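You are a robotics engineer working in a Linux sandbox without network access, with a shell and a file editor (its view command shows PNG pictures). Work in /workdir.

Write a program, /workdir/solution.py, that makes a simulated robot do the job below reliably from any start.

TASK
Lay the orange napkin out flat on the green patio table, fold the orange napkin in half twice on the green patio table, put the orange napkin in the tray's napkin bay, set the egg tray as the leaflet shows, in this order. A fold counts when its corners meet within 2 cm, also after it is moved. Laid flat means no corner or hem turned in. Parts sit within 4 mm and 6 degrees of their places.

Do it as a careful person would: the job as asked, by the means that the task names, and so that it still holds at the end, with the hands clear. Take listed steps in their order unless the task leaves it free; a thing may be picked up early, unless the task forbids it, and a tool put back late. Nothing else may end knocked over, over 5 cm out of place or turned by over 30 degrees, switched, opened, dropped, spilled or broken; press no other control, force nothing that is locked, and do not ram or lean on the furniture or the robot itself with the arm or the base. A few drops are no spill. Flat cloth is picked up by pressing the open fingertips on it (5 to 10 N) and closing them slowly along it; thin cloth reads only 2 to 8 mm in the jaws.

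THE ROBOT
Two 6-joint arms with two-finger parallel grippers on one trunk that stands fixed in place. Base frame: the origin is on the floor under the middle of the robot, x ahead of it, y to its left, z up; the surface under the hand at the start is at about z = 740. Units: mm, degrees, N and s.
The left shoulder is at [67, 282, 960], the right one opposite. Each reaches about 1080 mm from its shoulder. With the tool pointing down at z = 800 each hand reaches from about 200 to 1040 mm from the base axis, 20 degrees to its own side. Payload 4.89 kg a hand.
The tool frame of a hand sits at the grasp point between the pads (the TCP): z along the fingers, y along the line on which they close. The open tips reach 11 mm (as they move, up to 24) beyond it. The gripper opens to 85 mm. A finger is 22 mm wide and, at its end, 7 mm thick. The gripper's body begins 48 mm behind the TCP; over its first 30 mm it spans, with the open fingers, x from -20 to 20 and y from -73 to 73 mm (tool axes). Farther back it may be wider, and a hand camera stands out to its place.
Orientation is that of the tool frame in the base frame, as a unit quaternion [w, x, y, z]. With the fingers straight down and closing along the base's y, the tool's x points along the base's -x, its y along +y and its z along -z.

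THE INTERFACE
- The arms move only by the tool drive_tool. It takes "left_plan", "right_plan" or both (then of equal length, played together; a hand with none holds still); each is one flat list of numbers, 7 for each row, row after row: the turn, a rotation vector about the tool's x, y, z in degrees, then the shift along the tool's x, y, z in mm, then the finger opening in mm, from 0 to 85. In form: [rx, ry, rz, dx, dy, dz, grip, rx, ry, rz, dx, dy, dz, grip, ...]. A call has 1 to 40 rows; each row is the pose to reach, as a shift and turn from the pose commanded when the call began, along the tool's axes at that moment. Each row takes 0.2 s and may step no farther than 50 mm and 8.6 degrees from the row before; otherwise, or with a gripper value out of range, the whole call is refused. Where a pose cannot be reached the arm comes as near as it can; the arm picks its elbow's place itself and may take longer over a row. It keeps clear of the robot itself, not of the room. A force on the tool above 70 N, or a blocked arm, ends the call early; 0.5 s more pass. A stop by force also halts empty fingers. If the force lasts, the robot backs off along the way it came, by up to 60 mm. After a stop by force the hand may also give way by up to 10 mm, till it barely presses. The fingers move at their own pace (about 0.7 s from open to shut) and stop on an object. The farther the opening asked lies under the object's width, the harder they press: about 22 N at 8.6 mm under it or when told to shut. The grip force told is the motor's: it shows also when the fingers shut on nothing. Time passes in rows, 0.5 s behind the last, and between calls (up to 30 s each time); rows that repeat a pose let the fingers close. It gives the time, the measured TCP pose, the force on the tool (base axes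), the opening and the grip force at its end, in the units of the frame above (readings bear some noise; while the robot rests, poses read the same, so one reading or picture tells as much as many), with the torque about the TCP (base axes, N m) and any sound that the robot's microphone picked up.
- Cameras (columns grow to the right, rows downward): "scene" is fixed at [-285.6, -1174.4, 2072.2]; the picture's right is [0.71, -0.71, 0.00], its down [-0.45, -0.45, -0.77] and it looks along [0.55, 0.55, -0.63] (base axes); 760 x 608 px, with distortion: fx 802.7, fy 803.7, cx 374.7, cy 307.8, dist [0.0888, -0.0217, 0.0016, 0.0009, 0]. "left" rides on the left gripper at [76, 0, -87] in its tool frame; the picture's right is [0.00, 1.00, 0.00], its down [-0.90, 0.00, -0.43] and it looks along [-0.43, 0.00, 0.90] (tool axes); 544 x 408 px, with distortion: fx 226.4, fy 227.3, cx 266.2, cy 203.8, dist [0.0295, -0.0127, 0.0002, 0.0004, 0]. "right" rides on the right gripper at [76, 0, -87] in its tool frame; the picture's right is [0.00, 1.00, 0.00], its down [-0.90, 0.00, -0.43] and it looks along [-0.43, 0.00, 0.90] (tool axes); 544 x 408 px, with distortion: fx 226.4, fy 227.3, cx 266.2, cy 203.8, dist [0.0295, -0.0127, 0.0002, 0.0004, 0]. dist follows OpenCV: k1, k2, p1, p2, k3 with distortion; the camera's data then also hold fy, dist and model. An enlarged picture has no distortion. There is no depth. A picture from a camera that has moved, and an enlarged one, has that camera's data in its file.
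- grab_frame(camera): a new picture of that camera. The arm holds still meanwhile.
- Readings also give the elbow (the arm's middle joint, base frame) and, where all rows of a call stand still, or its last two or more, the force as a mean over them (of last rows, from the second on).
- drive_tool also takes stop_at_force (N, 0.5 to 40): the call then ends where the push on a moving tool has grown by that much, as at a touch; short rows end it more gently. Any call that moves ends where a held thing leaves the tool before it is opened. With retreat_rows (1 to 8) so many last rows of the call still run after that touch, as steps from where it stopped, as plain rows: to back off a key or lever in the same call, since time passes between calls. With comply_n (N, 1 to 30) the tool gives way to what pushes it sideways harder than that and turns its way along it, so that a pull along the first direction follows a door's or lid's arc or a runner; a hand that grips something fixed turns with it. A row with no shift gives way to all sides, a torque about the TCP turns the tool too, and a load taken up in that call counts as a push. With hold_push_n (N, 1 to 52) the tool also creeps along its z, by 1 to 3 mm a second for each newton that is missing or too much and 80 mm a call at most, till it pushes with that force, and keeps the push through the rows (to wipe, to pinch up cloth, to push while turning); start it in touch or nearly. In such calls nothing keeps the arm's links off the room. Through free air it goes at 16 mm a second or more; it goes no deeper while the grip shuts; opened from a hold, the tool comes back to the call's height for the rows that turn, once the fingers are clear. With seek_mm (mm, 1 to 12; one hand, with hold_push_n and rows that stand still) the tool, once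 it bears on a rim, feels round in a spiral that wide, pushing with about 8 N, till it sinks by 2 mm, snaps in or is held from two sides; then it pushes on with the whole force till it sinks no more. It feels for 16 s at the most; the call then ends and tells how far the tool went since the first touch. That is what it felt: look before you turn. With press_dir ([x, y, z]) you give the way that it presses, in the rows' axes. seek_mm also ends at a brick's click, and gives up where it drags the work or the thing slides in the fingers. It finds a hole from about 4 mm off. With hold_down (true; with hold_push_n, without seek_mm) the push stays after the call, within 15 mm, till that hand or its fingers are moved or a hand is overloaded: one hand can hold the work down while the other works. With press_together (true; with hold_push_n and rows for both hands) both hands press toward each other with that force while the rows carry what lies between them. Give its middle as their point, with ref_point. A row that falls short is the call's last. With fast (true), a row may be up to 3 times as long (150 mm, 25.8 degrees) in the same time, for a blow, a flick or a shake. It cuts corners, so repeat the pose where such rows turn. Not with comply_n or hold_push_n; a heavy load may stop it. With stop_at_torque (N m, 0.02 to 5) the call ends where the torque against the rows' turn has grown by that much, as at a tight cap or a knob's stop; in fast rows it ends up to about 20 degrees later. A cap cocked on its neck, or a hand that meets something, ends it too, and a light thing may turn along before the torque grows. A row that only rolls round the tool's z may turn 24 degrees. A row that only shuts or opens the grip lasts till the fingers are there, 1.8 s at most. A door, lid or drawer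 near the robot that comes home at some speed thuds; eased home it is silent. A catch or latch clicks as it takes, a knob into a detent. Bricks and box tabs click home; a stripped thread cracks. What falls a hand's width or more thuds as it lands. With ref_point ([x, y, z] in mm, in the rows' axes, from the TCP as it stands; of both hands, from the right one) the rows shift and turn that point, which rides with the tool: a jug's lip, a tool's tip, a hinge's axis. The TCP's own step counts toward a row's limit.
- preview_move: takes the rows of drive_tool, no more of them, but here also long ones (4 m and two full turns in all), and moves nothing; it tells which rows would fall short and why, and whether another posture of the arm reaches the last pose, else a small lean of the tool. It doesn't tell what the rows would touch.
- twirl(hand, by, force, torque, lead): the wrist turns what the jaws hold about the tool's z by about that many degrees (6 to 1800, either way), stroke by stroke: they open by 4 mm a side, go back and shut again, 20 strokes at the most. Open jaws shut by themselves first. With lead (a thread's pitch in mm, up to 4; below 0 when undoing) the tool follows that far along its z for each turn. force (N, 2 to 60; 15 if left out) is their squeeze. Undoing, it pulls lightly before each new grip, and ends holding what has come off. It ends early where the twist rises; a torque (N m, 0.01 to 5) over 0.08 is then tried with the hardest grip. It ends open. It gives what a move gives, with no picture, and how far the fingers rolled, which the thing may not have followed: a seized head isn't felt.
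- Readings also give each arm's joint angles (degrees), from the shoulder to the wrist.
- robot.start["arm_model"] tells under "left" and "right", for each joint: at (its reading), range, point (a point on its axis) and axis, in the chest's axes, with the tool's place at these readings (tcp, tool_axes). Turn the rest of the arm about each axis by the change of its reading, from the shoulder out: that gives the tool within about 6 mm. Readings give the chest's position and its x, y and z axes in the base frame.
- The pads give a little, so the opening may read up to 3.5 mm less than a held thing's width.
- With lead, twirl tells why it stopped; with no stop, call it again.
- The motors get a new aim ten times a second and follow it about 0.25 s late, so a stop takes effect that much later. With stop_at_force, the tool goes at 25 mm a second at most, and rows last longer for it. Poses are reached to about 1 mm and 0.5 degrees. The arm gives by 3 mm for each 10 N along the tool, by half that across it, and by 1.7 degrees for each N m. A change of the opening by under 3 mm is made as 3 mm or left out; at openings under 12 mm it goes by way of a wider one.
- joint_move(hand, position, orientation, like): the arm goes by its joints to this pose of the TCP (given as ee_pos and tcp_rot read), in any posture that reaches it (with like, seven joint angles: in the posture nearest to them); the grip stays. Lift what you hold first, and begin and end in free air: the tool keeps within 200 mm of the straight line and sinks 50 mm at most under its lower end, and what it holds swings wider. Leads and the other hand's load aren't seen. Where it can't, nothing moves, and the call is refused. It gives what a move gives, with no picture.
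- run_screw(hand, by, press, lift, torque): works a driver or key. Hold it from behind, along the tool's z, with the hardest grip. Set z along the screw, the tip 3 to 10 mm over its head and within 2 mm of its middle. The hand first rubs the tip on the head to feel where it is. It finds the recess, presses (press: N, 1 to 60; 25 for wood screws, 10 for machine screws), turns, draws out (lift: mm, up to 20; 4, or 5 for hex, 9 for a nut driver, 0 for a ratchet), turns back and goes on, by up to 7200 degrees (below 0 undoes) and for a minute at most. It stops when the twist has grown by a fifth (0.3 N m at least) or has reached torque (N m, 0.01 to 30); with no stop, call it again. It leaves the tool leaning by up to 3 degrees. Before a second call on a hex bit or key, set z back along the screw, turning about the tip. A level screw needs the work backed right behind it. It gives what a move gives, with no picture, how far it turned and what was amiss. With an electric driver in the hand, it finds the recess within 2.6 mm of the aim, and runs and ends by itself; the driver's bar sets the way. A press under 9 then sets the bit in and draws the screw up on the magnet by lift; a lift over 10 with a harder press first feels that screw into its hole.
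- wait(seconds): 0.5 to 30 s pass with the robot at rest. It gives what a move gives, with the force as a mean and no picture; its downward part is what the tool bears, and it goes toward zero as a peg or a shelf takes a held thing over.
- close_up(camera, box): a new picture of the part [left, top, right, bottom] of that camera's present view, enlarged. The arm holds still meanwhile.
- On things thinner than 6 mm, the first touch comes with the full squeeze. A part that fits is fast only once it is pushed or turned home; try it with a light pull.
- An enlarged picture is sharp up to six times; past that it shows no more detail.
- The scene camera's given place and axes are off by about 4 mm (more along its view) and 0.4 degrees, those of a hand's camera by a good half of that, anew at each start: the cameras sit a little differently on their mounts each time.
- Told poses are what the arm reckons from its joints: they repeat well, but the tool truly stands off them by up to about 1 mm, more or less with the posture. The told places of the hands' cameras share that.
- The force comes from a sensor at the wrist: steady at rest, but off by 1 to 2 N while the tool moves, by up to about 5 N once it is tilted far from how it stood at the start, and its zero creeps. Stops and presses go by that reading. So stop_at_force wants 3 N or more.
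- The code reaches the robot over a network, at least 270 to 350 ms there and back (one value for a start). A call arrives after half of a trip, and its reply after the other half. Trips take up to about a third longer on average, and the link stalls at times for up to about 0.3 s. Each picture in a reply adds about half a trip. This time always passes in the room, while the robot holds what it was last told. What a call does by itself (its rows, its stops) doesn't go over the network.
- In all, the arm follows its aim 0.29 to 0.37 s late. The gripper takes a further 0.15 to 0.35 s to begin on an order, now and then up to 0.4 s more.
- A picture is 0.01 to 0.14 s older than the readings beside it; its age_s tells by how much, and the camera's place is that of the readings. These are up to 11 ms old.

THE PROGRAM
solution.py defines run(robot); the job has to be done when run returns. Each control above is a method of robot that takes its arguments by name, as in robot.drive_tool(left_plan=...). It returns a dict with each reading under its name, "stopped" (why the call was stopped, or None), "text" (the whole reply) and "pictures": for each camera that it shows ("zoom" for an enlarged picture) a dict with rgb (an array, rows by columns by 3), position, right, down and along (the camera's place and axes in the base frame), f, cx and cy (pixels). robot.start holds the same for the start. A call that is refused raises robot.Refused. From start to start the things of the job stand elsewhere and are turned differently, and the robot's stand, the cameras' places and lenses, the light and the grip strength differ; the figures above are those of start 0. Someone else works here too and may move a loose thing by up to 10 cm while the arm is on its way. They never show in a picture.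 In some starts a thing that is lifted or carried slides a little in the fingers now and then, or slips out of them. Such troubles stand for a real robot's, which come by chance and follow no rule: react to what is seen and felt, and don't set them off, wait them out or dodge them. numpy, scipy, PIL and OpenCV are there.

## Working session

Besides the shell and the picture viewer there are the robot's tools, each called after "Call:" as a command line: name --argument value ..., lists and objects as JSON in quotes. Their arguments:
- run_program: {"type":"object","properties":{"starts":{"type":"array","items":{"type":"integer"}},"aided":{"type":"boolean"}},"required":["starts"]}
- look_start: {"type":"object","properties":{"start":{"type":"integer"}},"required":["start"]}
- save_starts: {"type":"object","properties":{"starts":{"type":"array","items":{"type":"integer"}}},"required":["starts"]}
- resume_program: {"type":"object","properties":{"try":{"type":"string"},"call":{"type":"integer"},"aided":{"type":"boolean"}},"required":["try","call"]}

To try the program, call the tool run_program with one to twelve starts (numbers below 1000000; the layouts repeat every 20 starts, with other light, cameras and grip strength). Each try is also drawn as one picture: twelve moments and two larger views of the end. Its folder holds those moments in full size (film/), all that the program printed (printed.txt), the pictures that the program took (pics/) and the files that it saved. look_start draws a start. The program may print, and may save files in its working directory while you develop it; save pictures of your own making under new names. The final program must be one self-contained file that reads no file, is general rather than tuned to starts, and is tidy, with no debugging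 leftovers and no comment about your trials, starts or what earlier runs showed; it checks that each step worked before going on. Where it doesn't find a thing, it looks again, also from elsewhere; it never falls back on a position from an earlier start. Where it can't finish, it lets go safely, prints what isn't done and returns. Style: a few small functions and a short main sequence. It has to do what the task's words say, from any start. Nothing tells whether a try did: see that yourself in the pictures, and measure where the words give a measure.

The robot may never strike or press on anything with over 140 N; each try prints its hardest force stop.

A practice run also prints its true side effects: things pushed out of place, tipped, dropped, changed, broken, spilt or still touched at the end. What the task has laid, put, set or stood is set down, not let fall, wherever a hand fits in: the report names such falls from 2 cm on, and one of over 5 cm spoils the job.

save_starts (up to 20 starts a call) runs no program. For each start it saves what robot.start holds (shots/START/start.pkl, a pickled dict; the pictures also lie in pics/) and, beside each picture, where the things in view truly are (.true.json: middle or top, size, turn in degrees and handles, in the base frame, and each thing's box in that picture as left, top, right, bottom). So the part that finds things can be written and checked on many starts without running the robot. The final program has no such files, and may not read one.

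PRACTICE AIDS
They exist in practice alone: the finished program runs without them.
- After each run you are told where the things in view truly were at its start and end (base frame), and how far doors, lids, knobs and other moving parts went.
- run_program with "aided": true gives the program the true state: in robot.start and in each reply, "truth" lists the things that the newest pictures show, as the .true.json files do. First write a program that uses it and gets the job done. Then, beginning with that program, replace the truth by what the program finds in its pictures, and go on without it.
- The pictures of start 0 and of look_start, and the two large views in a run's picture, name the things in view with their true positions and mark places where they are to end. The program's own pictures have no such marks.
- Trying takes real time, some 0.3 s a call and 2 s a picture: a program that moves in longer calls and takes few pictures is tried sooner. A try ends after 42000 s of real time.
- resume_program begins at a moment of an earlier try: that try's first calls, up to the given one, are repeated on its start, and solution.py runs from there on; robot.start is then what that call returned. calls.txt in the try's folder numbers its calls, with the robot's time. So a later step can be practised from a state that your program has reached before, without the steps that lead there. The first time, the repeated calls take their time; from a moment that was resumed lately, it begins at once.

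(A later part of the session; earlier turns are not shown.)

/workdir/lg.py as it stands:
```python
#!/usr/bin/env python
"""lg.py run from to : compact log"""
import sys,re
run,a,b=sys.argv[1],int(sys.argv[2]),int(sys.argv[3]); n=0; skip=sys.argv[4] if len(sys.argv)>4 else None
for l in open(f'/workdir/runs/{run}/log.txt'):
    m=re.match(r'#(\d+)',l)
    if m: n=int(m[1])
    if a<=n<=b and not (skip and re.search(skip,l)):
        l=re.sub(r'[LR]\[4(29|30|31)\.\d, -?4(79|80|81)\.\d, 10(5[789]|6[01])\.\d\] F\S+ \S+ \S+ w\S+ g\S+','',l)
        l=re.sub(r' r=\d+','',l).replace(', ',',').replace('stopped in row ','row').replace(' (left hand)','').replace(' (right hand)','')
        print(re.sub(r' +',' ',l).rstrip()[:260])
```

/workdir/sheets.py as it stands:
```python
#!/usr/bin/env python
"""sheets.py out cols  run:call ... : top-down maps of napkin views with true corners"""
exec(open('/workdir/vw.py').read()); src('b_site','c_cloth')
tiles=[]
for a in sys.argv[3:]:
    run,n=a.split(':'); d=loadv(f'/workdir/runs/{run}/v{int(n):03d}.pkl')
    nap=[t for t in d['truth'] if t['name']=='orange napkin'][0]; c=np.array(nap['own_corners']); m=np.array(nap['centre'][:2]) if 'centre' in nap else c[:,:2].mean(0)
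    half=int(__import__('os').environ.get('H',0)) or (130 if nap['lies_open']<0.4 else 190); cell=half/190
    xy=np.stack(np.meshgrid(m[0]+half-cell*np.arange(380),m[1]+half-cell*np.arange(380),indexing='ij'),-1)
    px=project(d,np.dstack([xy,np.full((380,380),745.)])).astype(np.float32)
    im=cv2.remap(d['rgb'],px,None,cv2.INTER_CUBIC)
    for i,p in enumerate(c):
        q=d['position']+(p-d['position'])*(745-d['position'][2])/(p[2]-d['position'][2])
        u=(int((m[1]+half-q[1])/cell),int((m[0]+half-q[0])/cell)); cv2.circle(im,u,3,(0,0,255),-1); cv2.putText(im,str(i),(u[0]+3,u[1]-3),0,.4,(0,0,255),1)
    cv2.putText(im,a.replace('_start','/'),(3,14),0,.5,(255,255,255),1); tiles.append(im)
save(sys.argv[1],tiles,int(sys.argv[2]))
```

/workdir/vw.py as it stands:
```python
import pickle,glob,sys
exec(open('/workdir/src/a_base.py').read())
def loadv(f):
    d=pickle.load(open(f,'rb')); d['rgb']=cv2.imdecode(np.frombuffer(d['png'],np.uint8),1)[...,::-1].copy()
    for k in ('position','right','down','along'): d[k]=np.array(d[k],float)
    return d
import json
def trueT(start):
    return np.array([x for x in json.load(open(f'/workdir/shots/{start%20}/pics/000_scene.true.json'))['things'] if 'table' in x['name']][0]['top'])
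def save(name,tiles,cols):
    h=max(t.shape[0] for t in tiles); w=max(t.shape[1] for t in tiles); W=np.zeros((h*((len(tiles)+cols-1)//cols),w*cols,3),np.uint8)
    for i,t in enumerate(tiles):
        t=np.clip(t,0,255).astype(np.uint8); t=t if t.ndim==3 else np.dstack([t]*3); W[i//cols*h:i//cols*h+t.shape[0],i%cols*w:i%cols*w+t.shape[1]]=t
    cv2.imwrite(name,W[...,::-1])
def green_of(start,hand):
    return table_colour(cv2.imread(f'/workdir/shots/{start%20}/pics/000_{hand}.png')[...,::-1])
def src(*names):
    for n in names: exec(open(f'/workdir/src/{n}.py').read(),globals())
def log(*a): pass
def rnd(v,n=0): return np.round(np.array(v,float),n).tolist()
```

View /workdir/v/a.png

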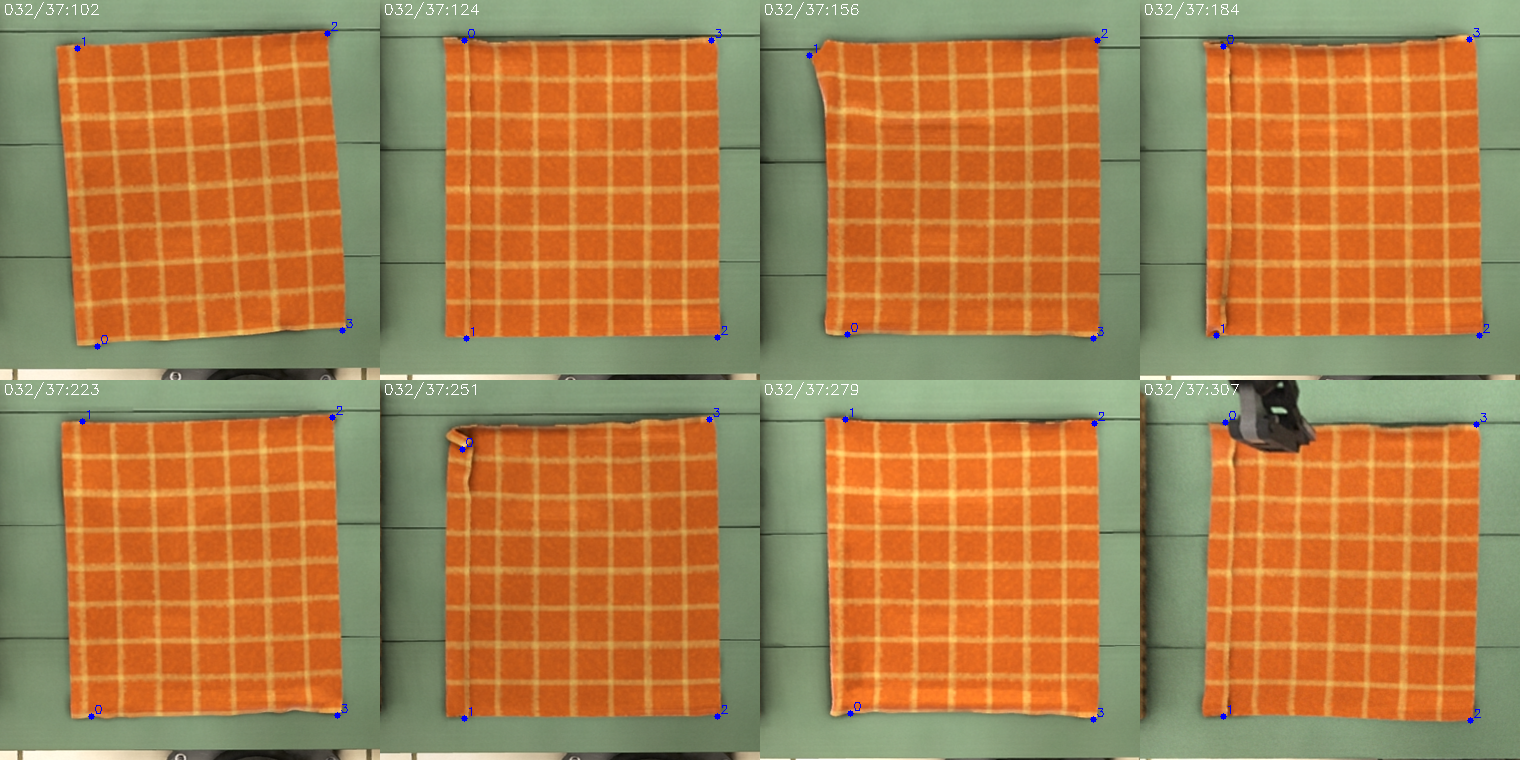

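```bash
cd /workdir && ./lg.py 032_start37 292 312 | cut -c1-230; echo; ./lg.py 032_start32 246 262 | cut -c1-220
```

```text
#292 bring t=785.9 L[700.7,109.9,1163.4] F[1.1,-1.0,-0.3] w85.2 g0.1 R[430.3,-478.8,1059.4] F[-0.8,-0.6,1.2] w84.8 g0.1
#293 see_napkin close_up [[754,253,758],[467,258,743],[462,-3,741],[772,-4,754]] 0.87 758.0
 sheet [316,291] area 0.872 gap 20 blunt [4,2,5,6] turn -1 [[461,-7],[466,284],[776,-14],[768,275]]
#294 stroke t=790.7 L[732.5,266.4,794.9] F[1.4,-1.4,0.4] w13.6 g0.1 R[726.9,2.9,798.1] F[-0.7,-0.7,1.2] w14.0 g0.1 [[754,253,758],[467,258,743],[462,-3,741],[772,-4,754]]
#295 touch_down t=792.9 L[733.1,265.3,773.4] F[1.2,-1.1,0.5] w13.6 g0.0 R[728.8,-0.0,773.3] F[-0.8,-0.6,1.1] w14.0 g0.1 [[753,253,756],[467,258,743],[462,-3,741],[772,-4,754]]
#296 touch_down t=794.6 L[733.4,265.2,766.3] F[1.4,-1.0,1.2] w14.0 g0.8 STOP row4: touch [[755,252,754],[467,258,743],[462,-3,741],[772,-4,754]]
#297 touch_down t=796.4 R[729.0,0.0,765.7] F[-1.0,-0.5,2.1] w14.0 g0.3 STOP row4: touch [[755,252,754],[467,258,743],[462,-3,741],[772,-4,753]]
#298 stroke t=800.1 L[752.1,264.8,762.8] F[-0.2,-0.5,5.0] w50.0 g1.5 R[746.7,0.6,762.2] F[-2.7,-0.3,7.8] w51.2 g2.1 [[771,252,754],[467,258,743],[462,-3,741],[774,-11,741]]
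#299 stroke t=801.7 L[751.6,265.3,890.5] F[1.4,-1.1,-0.3] w49.6 g0.0 R[746.9,0.3,889.5] F[-1.1,-1.1,0.6] w50.4 g0.1 [[771,251,754],[467,258,743],[462,-3,741],[774,-10,741]]
#300 bring t=805.8 L[700.7,108.7,1161.7] F[1.2,-0.8,-0.2] w84.8 g0.0 R[428.5,-478.7,1061.6] F[-1.4,-0.1,0.3] w83.2 g0.0
#301 see_napkin close_up [[771,251,754],[467,258,743],[462,-3,741],[774,-10,741]] 0.88 754.0
 sheet [316,292] area 0.887 gap 6 blunt [3,2,4,1] turn -1 [[462,-6],[466,284],[777,-12],[777,277]]
#302 stroke t=810.4 L[726.7,136.2,794.9] F[1.5,-0.8,0.0] w14.4 g0.0 [[771,251,754],[467,258,743],[462,-3,741],[774,-10,741]]
#303 touch_down t=813.2 L[725.9,136.4,765.9] F[1.1,-1.3,1.3] w14.4 g0.1 STOP row9: touch [[771,251,754],[467,258,743],[462,-3,741],[774,-10,741]]
#304 stroke t=817.9 L[748.9,136.2,760.8] F[1.1,-1.1,5.8] w58.8 g1.4 [[773,251,754],[467,258,744],[462,-3,741],[776,-9,741]]
#305 stroke t=819.4 L[748.7,136.1,888.9] F[1.3,-1.2,0.0] w58.4 g0.0 [[773,251,754],[467,258,744],[462,-3,741],[776,-9,741]]
#306 see_napkin t=823.0 R[634.7,17.5,1166.0] F[-0.7,-0.7,0.6] w83.2 g0.1 [[773,251,754],[467,258,744],[462,-3,741],[776,-9,741]]
#307 see_napkin close_up [[773,251,754],[467,258,744],[462,-3,741],[776,-9,741]] 0.89 754.0
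 sheet [316,289] area 0.87 gap 6 blunt [3,2,5,0] turn -1 [[461,-6],[466,282],[776,-13],[777,274]]
 neat 0 dent 28 short [[-5,-3],[-4,18],[3,-4],[0,16]] sc [34,32,33,17]
#308 pinch t=828.7 L[475.5,275.1,800.5] F[1.8,-0.8,0.5] w37.2 g0.1 [[773,251,754],[467,258,744],[462,-3,741],[776,-9,741]] M[0.14,0.27,-0.02] M[0.05,-0.1,0.01]
#309 touch_down t=831.8 L[475.2,273.4,764.4] F[0.8,-1.0,2.1] w37.2 g0.1 STOP row11: touch [[773,251,754],[466,256,742],[462,-3,741],[776,-9,741]]
#310 pinch t=834.7 L[487.3,261.3,765.5] F[-1.0,1.2,10.4] w2.4 g4.6 [[771,253,754],[475,244,741],[459,-1,741],[773,-7,741]] M[0.12,0.15,-0.02]
#311 pinch t=836.2 L[487.1,261.3,765.7] F[1.2,-0.8,3.7] w2.4 g4.7 [[771,253,754],[474,244,741],[459,-1,741],[773,-7,741]] M[0.16,0.21,-0.03]
#312 lay_tail t=840.4 L[553.7,128.2,1254.8] F[5.0,1.4,-0.2] w2.4 g4.4 [[571,156,965],[537,99,1241],[540,150,970],[616,34,852]]

#246 second_fold t=697.5 [[513,-68,742],[515,-71,743],[509,245,741],[511,237,742]]
#247 pinch t=701.5 L[531.7,237.1,800.9] F[-0.8,-0.6,-0.1] w37.5 g0.1 [[513,-68,742],[515,-71,743],[509,245,741],[511,237,742]] M[0.09,-0.12,0.01] M[0.05,-0.08,0.0]
#248 touch_down t=704.7 L[532.2,236.2,763.7] F[-0.8,-0.6,0.5] w37.5 g0.3 STOP row11: touch [[513,-68,742],[515,-71,743],[509,245,741],[511,239,742]]
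#249 pinch t=706.9 L[532.2,236.3,763.5] F[-3.8,0.1,12.7] w38.4 g2.0 [[513,-68,742],[515,-71,743],[509,244,741],[511,239,742]] M[0.23,-0.06,-0.02]
 level 1.7 10 [-3.0,0.7,12.8]
#250 pinch t=710.4 L[533.3,220.7,765.4] F[-2.1,5.4,9.7] w9.9 g13.8 [[513,-68,742],[515,-71,743],[510,222,742],[515,222,745]] M[0.26,-0.11,-0.03]
#251 pinch t=712.0 L[533.2,220.5,765.4] F[-0.5,3.8,7.0] w9.9 g14.0 [[513,-68,742],[515,-71,743],[510,222,742],[515,221,745]] M[0.19,-0.14,-0.02]
#252 release t=715.2 L[532.4,219.5,887.0] F[-0.6,-0.8,-0.5] w40.0 g0.0
#253 release t=717.8
#254 bring t=721.2 L[708.0,82.5,1165.3] F[-0.4,-0.5,-0.8] w85.1 g0.1
#255 see_napkin close_up [[513,-68,742],[515,-71,743],[507,236,741],[510,234,743]] 0.5 754.0
 sheet [160,322] area 0.489 gap 13 blunt [2,8,6,3] turn 2 [[515,-71],[506,241],[671,-72],[663,251]]
#256 stroke t=724.9 L[524.0,191.6,795.6] F[-1.3,0.0,-0.5] w13.6 g0.0 [[513,-68,742],[515,-71,743],[507,236,741],[510,234,743]]
#257 touch_down t=727.8 L[523.8,192.9,766.7] F[-0.8,0.0,1.4] w13.6 g0.1 STOP row10: touch [[513,-68,742],[515,-71,743],[507,236,741],[510,234,743]]
#258 stroke t=731.6 L[523.6,211.3,763.1] F[-2.1,-0.5,7.1] w50.8 g1.5 [[513,-68,742],[515,-71,743],[507,239,741],[509,238,742]]
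#259 stroke t=733.2 L[523.1,212.5,890.5] F[-1.3,-0.3,-0.4] w49.9 g0.0 [[513,-68,742],[515,-71,743],[507,239,741],[510,237,742]]
#260 bring t=735.8 L[709.2,82.8,1168.1] F[-1.2,0.1,-0.7] w85.1 g0.0
#261 see_napkin close_up [[513,-68,742],[515,-71,743],[507,239,741],[510,237,742]] 0.5 754.0
 sheet [160,322] area 0.491 gap 10 blunt [3,3,6,2] turn 2 [[515,-71],[506,240],[670,-72],[664,251]]
 neat 1 dent 4 short [[-2,5],[3,-2]] sc [33,31,33,32]
#262 second_fold t=737.5 [[513,-68,742],[515,-71,743],[507,239,741],[510,237,742]]
```

```bash
cd /workdir && ./lg.py 032_start31 149 160 | cut -c1-260; echo; ./lg.py 032_start35 313 332 | cut -c1-230; cat w4.py
```

```text
#149 second_fold t=405.1 [[373,228,741],[376,-80,749],[376,-83,741],[375,231,741]]
#150 pinch t=409.1 L[395.1,219.3,799.4] F[0.5,0.5,0.4] w37.1 g0.1 [[373,228,741],[376,-80,749],[376,-83,741],[375,231,741]] M[-0.04,0.08,-0.01] M[0.05,0.07,-0.02]
#151 touch_down t=412.4 L[394.1,219.3,764.1] F[0.9,-0.2,1.5] w37.1 g0.1 STOP row11: touch [[372,228,742],[376,-80,749],[376,-83,741],[375,232,741]]
#152 pinch t=414.6 L[394.2,219.2,763.8] F[-0.7,0.6,10.3] w37.1 g0.8 [[372,228,742],[376,-80,749],[376,-83,741],[375,232,741]] M[0.04,0.18,0.02]
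 level 1.7 8 [-1.2,0.1,9.9]
#153 pinch t=417.9 L[395.0,206.6,765.7] F[-0.1,0.8,1.6] w4.8 g7.9 STOP row13: the force on the tool passed its limit at 83 N (the readings are from [[378,211,753],[375,-78,749],[375,-81,741],[376,209,740]] M[-0.09,-0.01,-0.02] stops so far: 1,the hardest at 83
#154 pinch t=419.7 L[395.0,206.6,766.5] F[-0.3,0.8,0.9] w4.8 g8.1 [[378,211,754],[375,-78,749],[375,-81,741],[377,208,741]] M[-0.06,0.01,-0.02] stops so far: 1,the hardest at 83 N
#155 second_fold t=421.9 L[382.1,196.7,771.3] F[-0.4,1.2,0.0] w4.8 g8.2 [[373,201,753],[375,-78,749],[375,-81,741],[379,202,740]] stops so far: 1,the hardest at 83 N
#156 second_fold t=427.2 R[504.0,221.5,894.0] F[0.4,-0.3,0.3] w38.1 g0.0 [[373,201,753],[375,-78,749],[375,-81,741],[379,201,740]] stops so far: 1,the hardest at 83 N
#157 see_corner close_up [[373,201,753],[375,-78,749],[375,-81,741],[379,201,740]] 0.48 774.0
 corner right (1,1) 1111 ([520,235],[-8,2])
#158 pinch t=431.0 R[494.6,226.2,799.7] F[1.5,-0.2,0.5] w38.1 g0.1 [[373,201,753],[375,-78,749],[375,-81,741],[379,201,740]] M[0.03,0.22,-0.01] stops so far: 1,the hardest at 83 N
#159 touch_down t=434.2 R[496.6,225.9,763.7] F[0.9,0.0,1.3] w38.1 g0.2 STOP row11: touch [[373,201,753],[375,-78,749],[375,-81,741],[379,201,740]] stops so far: 1,the hardest at 83 N
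#160 pinch t=436.4 R[496.4,226.2,763.4] F[0.4,0.2,11.8] w38.7 g1.3 [[373,201,753],[375,-78,749],[375,-81,741],[379,201,740]] M[0.02,0.26,0.0] stops so far: 1,the hardest at 83 N
 level 1.7 -2 [-1.1,0.4,11.3]

#313 pinch t=858.0 L[764.3,119.1,799.6] F[0.2,0.1,-0.1] w36.4 g0.0 R[753.5,-156.0,799.0] F[-1.2,0.4,0.7] w36.4 g0.1 [[763,-176,742],[772,132,752],[466,159,741],[449,-156,746]] M[0.01,0.03,-0.01] M[-0.03,-0.17,0.0]
#314 touch_down t=860.2 L[762.9,118.5,771.7] F[0.5,0.1,-0.9] w36.4 g0.1 R[752.9,-154.0,771.5] F[-1.5,-0.1,0.7] w36.4 g0.0 [[763,-176,742],[772,132,751],[466,159,741],[449,-156,746]]
#315 touch_down t=862.0 L[763.0,118.4,764.2] F[-0.2,-0.2,0.4] w36.4 g0.1 STOP row4: touch [[763,-176,742],[772,132,752],[466,159,741],[449,-156,746]]
#316 touch_down t=863.7 R[753.2,-154.0,764.4] F[-1.2,0.2,1.7] w36.4 g0.3 STOP row4: touch [[762,-176,743],[772,132,752],[466,159,741],[449,-156,746]]
#317 pinch t=866.5 L[747.4,119.4,765.7] F[2.5,0.6,7.8] w3.6 g7.3 R[734.7,-153.5,765.4] F[1.0,0.4,6.1] w2.0 g8.4 [[734,-175,741],[748,133,745],[469,159,741],[453,-155,746]] M[0.01,0.0,-0.02] M[0.01,-0.05,-0.01]
#318 pinch t=868.0 L[746.3,119.3,765.7] F[1.3,-0.1,4.0] w3.2 g5.5 R[735.0,-153.4,765.4] F[-0.2,-0.3,4.5] w2.0 g8.5 [[735,-175,741],[747,133,745],[469,159,741],[453,-155,746]] M[-0.09,-0.01,-0.03] M[-0.02,-0.03,0.0]
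#319 swing t=870.4 L[707.2,123.4,829.6] F[0.1,-0.7,-0.9] w0.0 g42.8 R[696.2,-152.6,830.9] F[-0.6,0.6,-0.1] w2.0 g8.6 [[696,-174,807],[707,135,811],[469,159,741],[453,-155,746]]
#320 swing t=872.2 L[746.9,118.7,771.5] F[0.6,-0.4,0.0] w0.0 g42.9 R[735.7,-153.1,772.0] F[-0.6,0.5,0.4] w2.0 g8.3 [[735,-174,747],[747,130,753],[469,159,741],[453,-155,746]]
#321 release t=875.0 L[746.2,119.7,889.8] F[-0.2,0.1,-1.5] w40.0 g0.0 R[735.1,-152.9,889.6] F[-0.8,-0.3,-0.2] w40.0 g0.1
#322 release t=878.5
#323 bring t=882.3 L[664.7,-9.1,1163.5] F[0.7,0.4,-1.0] w85.2 g0.1
#324 see_napkin close_up [[756,-172,741],[757,133,754],[468,159,741],[453,-155,746]] 0.95 754.0
 sheet [309,316] area 0.944 gap 16 blunt [3,3,2,3] turn -3 [[452,-156],[466,159],[755,-173],[760,139]]
#325 stroke t=887.0 L[711.0,129.6,795.8] F[-0.2,-0.1,-0.8] w13.6 g0.0 R[707.6,-157.3,796.6] F[-0.5,0.5,0.6] w13.9 g0.1 [[756,-172,741],[757,133,754],[468,159,741],[453,-155,746]]
#326 touch_down t=889.0 L[711.1,129.4,773.5] F[0.8,0.1,-0.5] w13.6 g0.1 R[708.0,-157.4,773.1] F[-0.9,0.3,0.5] w13.9 g0.0 [[756,-172,741],[758,133,754],[468,159,741],[453,-155,746]]
#327 touch_down t=890.7 L[712.8,128.7,766.0] F[-0.3,0.4,1.0] w13.6 g0.3 STOP row4: touch [[756,-172,741],[764,132,754],[468,159,741],[453,-155,746]]
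#328 touch_down t=892.4 R[708.1,-157.6,766.3] F[-0.9,0.2,2.6] w13.9 g0.4 STOP row4: touch [[756,-171,741],[763,132,754],[468,159,741],[453,-155,746]]
#329 stroke t=896.2 L[730.7,127.9,762.4] F[-2.0,-0.6,4.8] w50.8 g1.8 R[725.5,-159.1,762.6] F[-2.5,0.9,5.7] w50.8 g1.2 [[764,-175,741],[773,136,747],[468,159,741],[453,-155,746]]
#330 stroke t=897.8 L[730.8,128.7,890.1] F[0.1,-0.1,-1.4] w50.3 g0.0 R[725.9,-159.1,890.4] F[-1.0,0.1,-0.3] w50.8 g0.0 [[763,-174,741],[766,136,754],[468,159,741],[453,-155,746]]
#331 bring t=901.3 L[663.9,-8.3,1168.0] F[0.0,0.3,-1.2] w85.2 g0.0
#332 see_napkin close_up [[763,-174,741],[766,136,754],[468,159,741],[453,-155,746]] 0.98 754.0
 sheet [316,316] area 0.969 gap 12 blunt [3,3,4,3] turn -3 [[452,-156],[466,160],[763,-174],[772,140]]
 neat 0 dent 5 short [[-2,1],[-5,-3],[1,3],[-3,-6]] sc [31,34,34,33]
import re,glob,sys,ast,numpy as np
def parse(run):
    out=[]
    for l in open(run+'/log.txt'):
        m=re.match(r'#(\d+) (\S+)',l)
        if not m: 
            if out and l.startswith('   corner'): out[-1]['note']=l.strip()
            continue
        k=re.search(r'(\[\[.*\]\])',l)
        out.append(dict(n=int(m[1]),who=m[2],c=np.array(ast.literal_eval(k[1]),float) if k else None,h={h:(np.array(ast.literal_eval('['+p+']')),float(w)) for h,p,w in re.findall(r'([LR])\[([^\]]*)\] F\[[^\]]*\] w(\S+)',l)},line=l))
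    return out
s=lambda v:','.join('%d'%round(x) for x in v)
for run in sorted(glob.glob('runs/03[01]_start*')):
    E=parse(run)
    for i,e in enumerate(E):
        if e['who']!='slip_off' or E[i-1]['who']!='swing': continue
        j=max(k for k in range(i) if E[k]['who']=='see_napkin' and E[k]['c'] is not None and 'close_up' in E[k]['line']); c0=E[j]['c']
        ax=0 if np.ptp(c0[:,0])>200 else 1
        if str(ax)!=sys.argv[1]: continue
        sw=[k for k in range(j,i) if E[k]['who']=='swing']
        if len(sw)<3: continue
        cp=E[sw[0]-1]['c']; c135=E[sw[1]]['c']; c180=E[sw[2]]['c']; rel=E[i+1]['c']
        fin=[k for k in range(i,len(E)) if E[k]['who']=='see_napkin' and 'close_up' in E[k]['line']]
        fin=E[fin[min(1,len(fin)-1)]]['c'] if fin else rel
        o=np.argsort(c0[:,ax]); low,top=list(o[:2]),list(o[2:]); txt=''
        if ax==0:
            low.sort(key=lambda j:c0[j,1]); top.sort(key=lambda j:c0[j,1]); prs=zip('RL',low,top)
        else:
            low.sort(key=lambda j:c0[j,2]); top.sort(key=lambda j:c0[j,2]); prs=[(min(E[sw[0]]['h'],key=lambda h:E[sw[0]]['h'][h][0][0]),low[0],top[0])]
        for h,a,b in prs:
            g=E[sw[0]-1]['h'].get(h) or [e['h'][h] for e in E[j:sw[0]] if e['who']=='pinch' and h in e['h']][-1]
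            t=E[sw[2]]['h'][h][0]; S=315-(g[0][ax]-cp[a,ax]); S0=c0[b,ax]-g[0][ax]
            txt+=f" |{h} pinch {s((cp-c0)[a,:2])} sw {s((c135-cp)[a,:2])} end {s((fin-c135)[a,:2])} s {S0:.0f}/{S:.0f} zc{cp[b,2]-740:.0f} tcp-hem {t[ax]-rel[b,ax]:.0f}>{t[ax]-fin[b,ax]:.0f} e {s((fin[b]-fin[a])[:2])}"
            if ax: txt+=f" inset {g[0][0]-c0[b,0]:.0f} -> {t[0]-fin[b,0]:.0f} tcp-L1 {s(t[:2]-c135[a,:2])}"
        print(run[5:].replace('_start','/'),txt)
```

```bash
cd /workdir && sed -i "s/glob.glob('runs\/03\[01\]_start\*')/glob.glob('runs\/'+sys.argv[2]+'_start*')/" w4.py && python w4.py 0 032; echo; python w4.py 1 032; echo; python w4.py 1 031;  grep -h "passed its limit" runs/*/log.txt | grep -o "^#[0-9]* [a-z_]*\|limit at [0-9]* N" | paste - - | sort | uniq -c
```

```text
032/20  |R pinch 3,2 sw 0,0 end 0,1 s 20/34 zc12 tcp-hem 2>0 e 4,-2 |L pinch 3,2 sw 0,-1 end -1,0 s 20/27 zc1 tcp-hem 4>8 e 1,-3
032/20  |R pinch 1,2 sw -2,0 end -7,0 s 17/34 zc14 tcp-hem 10>15 e -4,2 |L pinch 2,1 sw 3,0 end 1,1 s 22/25 zc5 tcp-hem 4>7 e -3,-7
032/23  |R pinch 4,0 sw -11,1 end -18,-2 s 22/32 zc11 tcp-hem 14>34 e -6,-5 |L pinch 4,1 sw 8,-2 end 3,-4 s 24/30 zc4 tcp-hem 18>23 e -18,-5
032/23  |R pinch 4,0 sw 0,0 end -1,4 s 20/36 zc12 tcp-hem 4>4 e 0,0 |L pinch 2,1 sw 0,0 end -6,2 s 21/36 zc21 tcp-hem 13>10 e -2,4
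032/24  |R pinch 5,1 sw 0,0 end -3,8 s 21/28 zc1 tcp-hem 0>9 e 2,1 |L pinch 4,1 sw 1,-1 end -19,10 s 21/27 zc6 tcp-hem -0>22 e 3,-3
032/26  |R pinch 4,1 sw 2,1 end 0,-2 s 22/32 zc6 tcp-hem 7>12 e -10,7 |L pinch 4,1 sw -1,0 end 1,-1 s 23/31 zc1 tcp-hem -5>6 e 1,0
032/26  |R pinch 2,2 sw 0,0 end -4,0 s 24/34 zc2 tcp-hem -1>11 e -4,0 |L pinch 4,1 sw 0,0 end -1,2 s 23/35 zc12 tcp-hem 5>6 e 2,-1
032/27  |R pinch 5,-4 sw 3,1 end -2,3 s 25/40 zc10 tcp-hem -5>30 e -21,5 |L pinch 2,-4 sw -3,0 end -5,1 s 25/45 zc14 tcp-hem 3>29 e -14,3
032/27  |R pinch 0,1 sw 0,0 end -3,-3 s 26/35 zc6 tcp-hem 16>28 e -18,4 |L pinch 1,1 sw 1,0 end 0,1 s 17/31 zc5 tcp-hem 7>16 e -8,-8
032/28  |R pinch 2,-1 sw 0,0 end -4,0 s 25/29 zc19 tcp-hem 26>31 e -17,7 |L pinch 4,1 sw 4,-1 end 1,0 s 24/32 zc12 tcp-hem 18>17 e -12,-6
032/28  |R pinch 2,2 sw 4,1 end 0,0 s 24/33 zc13 tcp-hem 22>26 e -17,6 |L pinch 4,1 sw -6,0 end -5,0 s 23/31 zc10 tcp-hem 3>14 e -1,4
032/31  |R pinch 6,-4 sw 0,0 end 0,0 s 27/36 zc3 tcp-hem -0>6 e 0,3 |L pinch 3,-3 sw 0,0 end 2,2 s 24/32 zc6 tcp-hem 7>11 e -2,-3
032/31  |R pinch 1,0 sw -3,1 end -2,-1 s 26/30 zc0 tcp-hem -3>10 e -3,3 |L pinch 3,1 sw 1,-1 end 3,3 s 24/33 zc8 tcp-hem 10>11 e -9,-1
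032/32  |R pinch 4,1 sw 3,1 end -1,-1 s 23/33 zc4 tcp-hem 8>12 e -2,3 |L pinch 4,1 sw -6,0 end -5,0 s 19/34 zc17 tcp-hem 5>11 e 2,-8
032/34  |R pinch 3,2 sw 0,0 end -2,1 s 27/35 zc23 tcp-hem 26>32 e -23,8 |L pinch 4,1 sw 0,0 end -1,1 s 28/33 zc3 tcp-hem -31>37 e -27,-1
032/34  |R pinch 0,0 sw 3,1 end 1,-2 s 20/32 zc4 tcp-hem 8>14 e -10,5 |L pinch 1,-1 sw -4,1 end -6,1 s 13/37 zc1 tcp-hem -3>12 e 2,-1
032/35  |R pinch 2,0 sw 0,0 end 2,0 s 24/32 zc6 tcp-hem -6>-4 e 8,-2 |L pinch 3,1 sw 0,0 end 0,-2 s 23/28 zc13 tcp-hem 10>10 e 2,0
032/39  |R pinch 2,-2 sw -4,1 end -6,-2 s 26/33 zc12 tcp-hem -46>12 e 0,19 |L pinch 2,-1 sw 2,-1 end -2,-1 s 28/38 zc0 tcp-hem -53>26 e -18,1
032/39  |R pinch 4,0 sw 2,0 end 1,-7 s 27/34 zc20 tcp-hem 15>16 e -10,5 |L pinch 5,-1 sw -3,0 end -1,2 s 28/38 zc25 tcp-hem 13>12 e -3,1

032/20  |L pinch 3,0 sw 0,0 end -5,-6 s 20/30 zc0 tcp-hem -3>20 e -13,-6 inset 25 -> 29 tcp-L1 11,8
032/23  |L pinch 1,2 sw 0,-1 end 0,-2 s 22/32 zc13 tcp-hem 3>13 e -20,-4 inset 22 -> 25 tcp-L1 5,7
032/23  |L pinch 1,2 sw -2,3 end -4,1 s 19/26 zc1 tcp-hem -65>-66 e 46,76 inset 22 -> -31 tcp-L1 11,11
032/24  |L pinch 2,2 sw 0,0 end -1,0 s 23/24 zc0 tcp-hem -18>18 e -21,-8 inset 26 -> 32 tcp-L1 10,10
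032/26  |L pinch 3,1 sw -1,0 end -3,-1 s 25/32 zc0 tcp-hem 0>10 e -16,1 inset 22 -> 29 tcp-L1 10,10
032/26  |L pinch 2,-1 sw 0,0 end -3,-1 s 24/33 zc1 tcp-hem -6>21 e -6,-6 inset 23 -> 19 tcp-L1 10,14
032/27  |R pinch 2,-1 sw 0,1 end 0,-1 s 23/37 zc7 tcp-hem -19>-19 e -9,32 inset 15 -> 2 tcp-L1 -7,12
032/28  |R pinch 4,1 sw 0,0 end 3,-8 s 20/26 zc1 tcp-hem 7>26 e -28,-3 inset 26 -> 20 tcp-L1 -5,15
032/31  |L pinch 5,3 sw 0,0 end -1,0 s 21/28 zc13 tcp-hem 6>9 e -11,4 inset 22 -> 22 tcp-L1 10,13
032/32  |L pinch 2,-1 sw 0,0 end -2,0 s 24/32 zc1 tcp-hem -3>-3 e -13,15 inset 24 -> 26 tcp-L1 11,12
032/34  |L pinch 1,1 sw 0,0 end -3,-2 s 26/35 zc0 tcp-hem -47>-50 e -7,61 inset 21 -> 18 tcp-L1 8,9
032/35  |L pinch 3,2 sw 0,0 end -5,-2 s 23/27 zc11 tcp-hem 13>19 e -24,-3 inset 27 -> 29 tcp-L1 0,14
032/39  |L pinch 3,-1 sw 0,-1 end -2,-1 s 25/36 zc0 tcp-hem 5>15 e -4,-4 inset 19 -> 18 tcp-L1 12,10

031/1  |L pinch 2,0 sw 0,0 end -3,0 s 21/31 zc3 tcp-hem -110>-108 e 112,121 inset 12 -> -95 tcp-L1 14,13
031/10  |R pinch 2,4 sw 0,0 end 2,-5 s 21/29 zc6 tcp-hem 2>22 e 8,-1 inset 22 -> 0 tcp-L1 10,16
031/12  |L pinch -1,4 sw 0,0 end -6,-8 s 25/26 zc0 tcp-hem 4>27 e 15,-4 inset 22 -> 6 tcp-L1 14,15
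031/13  |L pinch 4,3 sw -2,5 end -7,-6 s 27/26 zc2 tcp-hem -4>15 e 16,4 inset 15 -> 7 tcp-L1 16,13
031/16  |L pinch 5,1 sw -1,4 end -3,-3 s 31/30 zc4 tcp-hem -33>-26 e 28,44 inset 14 -> -8 tcp-L1 17,15
031/18  |L pinch 2,3 sw 0,0 end 0,0 s 14/29 zc8 tcp-hem 7>18 e 2,-6 inset 22 -> 10 tcp-L1 12,12
031/2  |R pinch 1,0 sw 0,0 end 3,-19 s 23/29 zc14 tcp-hem 11>36 e 12,-5 inset 21 -> 2 tcp-L1 17,12
031/5  |L pinch -1,5 sw 0,0 end -7,-11 s 25/31 zc0 tcp-hem 0>22 e 7,-3 inset 22 -> 17 tcp-L1 17,8
031/7  |R pinch 5,5 sw -1,1 end -3,-4 s 13/29 zc9 tcp-hem 20>31 e 5,-13 inset 22 -> 11 tcp-L1 13,14
031/8  |R pinch 2,0 sw 1,-1 end -3,-1 s 26/35 zc8 tcp-hem 5>5 e 35,7 inset 1 -> -16 tcp-L1 16,11
031/9  |L pinch 0,4 sw 0,0 end 0,-1 s 15/23 zc15 tcp-hem 6>35 e 32,-22 inset 20 -> -16 tcp-L1 16,12
      1 #115 pinch	limit at 79 N
      1 #153 pinch	limit at 83 N
      1 #183 pinch	limit at 90 N
      1 #204 pinch	limit at 85 N
      1 #218 slide_off	limit at 80 N
      1 #220 pinch	limit at 78 N
      1 #241 pinch	limit at 79 N
      1 #277 pinch	limit at 87 N
      1 #290 slide_off	limit at 84 N
      1 #35 pinch	limit at 85 N
      1 #70 slide_off	limit at 79 N
```

```bash
cd /workdir && python w4.py 0 03[01] | awk '{print $1, $2,$12,$13,$14,$15,$16,$17,$18,$19,"  ",$20, $28,$29,$30,$31,$32,$33,$34,$35}' | head -30; python w4.py 0 03[01] | head -1; diff <(sed -n '/^class Fold/,/^def carry_to_bay/p' src_0430/d_fold.py) <(sed -n '/^class Fold/,/^def carry_to_bay/p' src/d_fold.py)
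```

```text
030/0 |R tcp-hem 2>4 e 2,1 |L pinch 3,-1 sw    2,-1 e 1,-1      
030/10 |R tcp-hem 0>40 e -32,30 |L pinch 5,1 sw    -4,-1 e 25,-1      
030/12 |R tcp-hem -40>-13 e 46,4 |L pinch 5,-1 sw    -5,0 e 54,-5      
030/12 |R tcp-hem -18>-7 e 10,7 |L pinch 1,-1 sw    -2,0 e 29,-2      
030/13 |R tcp-hem -2>6 e 5,7 |L pinch 4,-2 sw    2,-1 e -4,0      
030/16 |R tcp-hem 2>36 e 11,1 |L pinch 3,1 sw    0,0 e 1,-3      
030/18 |R tcp-hem 1>7 e -2,-3 |L pinch 5,1 sw    0,0 e 5,-10      
030/19 |R tcp-hem 4>30 e -4,2 |L pinch 6,2 sw    1,0 e 1,-5      
030/3 |R tcp-hem 1>6 e -1,3 |L pinch 6,1 sw    -2,0 e 5,2      
030/5 |R tcp-hem -4>37 e -10,-17 |L pinch 6,1 sw    -2,-1 e 3,2      
030/6 |R tcp-hem 7>17 e -6,6 |L pinch 1,-1 sw    -3,-1 e -7,-9      
030/9 |R tcp-hem 1>13 e 0,2 |L pinch 3,-2 sw    5,-1 e -12,-5      
030/9 |R tcp-hem 6>9 e 2,-2 |L pinch 5,-4 sw    2,-1 e -15,-8      
031/1 |R tcp-hem 2>5 e 1,3 |L pinch 0,-1 sw    0,0 e -7,-7      
031/10 |R tcp-hem 7>12 e -3,5 |L pinch 4,2 sw    -3,0 e -1,-4      
031/12 |R tcp-hem 14>16 e -2,4 |L pinch 3,1 sw    -5,0 e 4,-3      
031/13 |R tcp-hem 3>11 e -2,9 |L pinch 7,2 sw    0,0 e -6,-4      
031/16 |R tcp-hem -5>10 e 7,5 |L pinch 3,1 sw    5,-1 e -5,-3      
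031/18 |R tcp-hem 0>0 e 3,1 |L pinch -1,-2 sw    0,0 e -3,-12      
031/2 |R tcp-hem 4>16 e -6,4 |L pinch 2,2 sw    -1,0 e -2,-7      
031/4 |R tcp-hem 30>33 e -23,5 |L pinch 6,2 sw    -2,0 e -16,-8      
031/5 |R tcp-hem 13>25 e -8,0 |L pinch 1,0 sw    -3,0 e 0,-4      
031/7 |R tcp-hem -3>6 e 3,1 |L pinch 6,2 sw    2,0 e -15,-13      
031/8 |R tcp-hem 12>32 e -28,4 |L pinch 5,-9 sw    0,0 e -18,-8      
031/9 |R tcp-hem -11>-10 e 15,2 |L pinch 4,0 sw    1,0 e 5,-2      
030/0  |R pinch 3,0 sw -4,1 end -6,-2 s 24/35 zc19 tcp-hem 2>4 e 2,1 |L pinch 3,-1 sw 2,-1 end 0,1 s 25/29 zc21 tcp-hem 6>6 e 1,-1
3c3
<     Each hand has its side of that edge, how far from the corner it grips and lands, and a sideways lean."""
---
>     Each hand has its side of that edge, how far from the corner it grips and lands, a yaw and a sideways lean."""
19c19
<         height = 7 + 3 * self.layers * min(1, degrees / 45) + dist(start, end) * (ARC[0] * (1 - abs(cos)) + ARC[1] * sin)
---
>         height = 7 + (6 + 4.5 * self.layers) * degrees / 180 + 0.22 * dist(start, end) * (1 - abs(cos) + sin)
22a23,28
>     def follow(self, lead):
>         """Let the other hand land where it keeps its distance from this one, so that no layer is pulled out of a grip."""
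>         other = OTHER[lead]
>         span = dist(self.grips[lead][0], self.grips[other][0]) - 1
>         self.targets[other] = self.targets[lead] + span * unit(self.targets[other] - self.targets[lead])
> 
30c36
<     def turn_over(self, arms, site):
---
>     def turn_over(self, arms, site, lead=None):
31a38,39
>         if lead:
>             self.follow(lead)
39a48,49
>             if lead:
>                 self.follow(lead)
41c51
<         slip_off(arms, HANDS)
---
>         slip_off(arms, HANDS, 40, 0)
44,45c54,55
< def slip_off(arms, hands, opening=22):
<     """Raise the upper finger and draw both off the cloth along their length."""
---
> def slip_off(arms, hands, opening, rise):
>     """Open the leaning hands, shifted toward the upper finger by the rise, and draw them off the cloth along their length."""
48,49c58,59
<         opened = arms.position(hand) + (opening - 14) / 2 * np.sign(closing[2]) * closing
<         return [opened] * 2 + [opened - 30 * along + rise * UP for rise in (-5, 35, 85)]
---
>         opened = arms.position(hand) + rise * np.sign(closing[2]) * closing
>         return [opened] * 2 + [opened - 30 * along + height * UP for height in (-5, 35, 85)]
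51c61
<     arms.move({h: (paths[h][0], None, opening) for h in hands}, rest=2)
---
>     arms.move({h: (paths[h][0], None, opening) for h in hands}, rest=3)
66c76
<     fold = Fold(sheet, 1, 2, {near: (-1, 24, 25, 0, 31), far: (1, 24, 20, 0, 0)})
---
>     fold = Fold(sheet, 1, 2, {near: (-1, 24, 21, 0, 31), far: (1, 24, 20, 0, 0)})
68c78
<     if pinch(arms, {near: fold.grips[near]}, 2):
---
>     if pinch(arms, {near: fold.grips[near]}, 2) and arms.width(near) < WEDGED:
75c85
<             fold.turn_over(arms, site)
---
>             fold.turn_over(arms, site, near)
```

```bash
cd /workdir && H=190 ./sheets.py v/a.png 4 032_start34:199 032_start34:279 032_start39:184 032_start39:254 $(./dec3.py 032_start27 032_start28 | awk '/==/{r=$2} /R\(/{print r":"$1}' | head -4)
```

```text
(no output)
```

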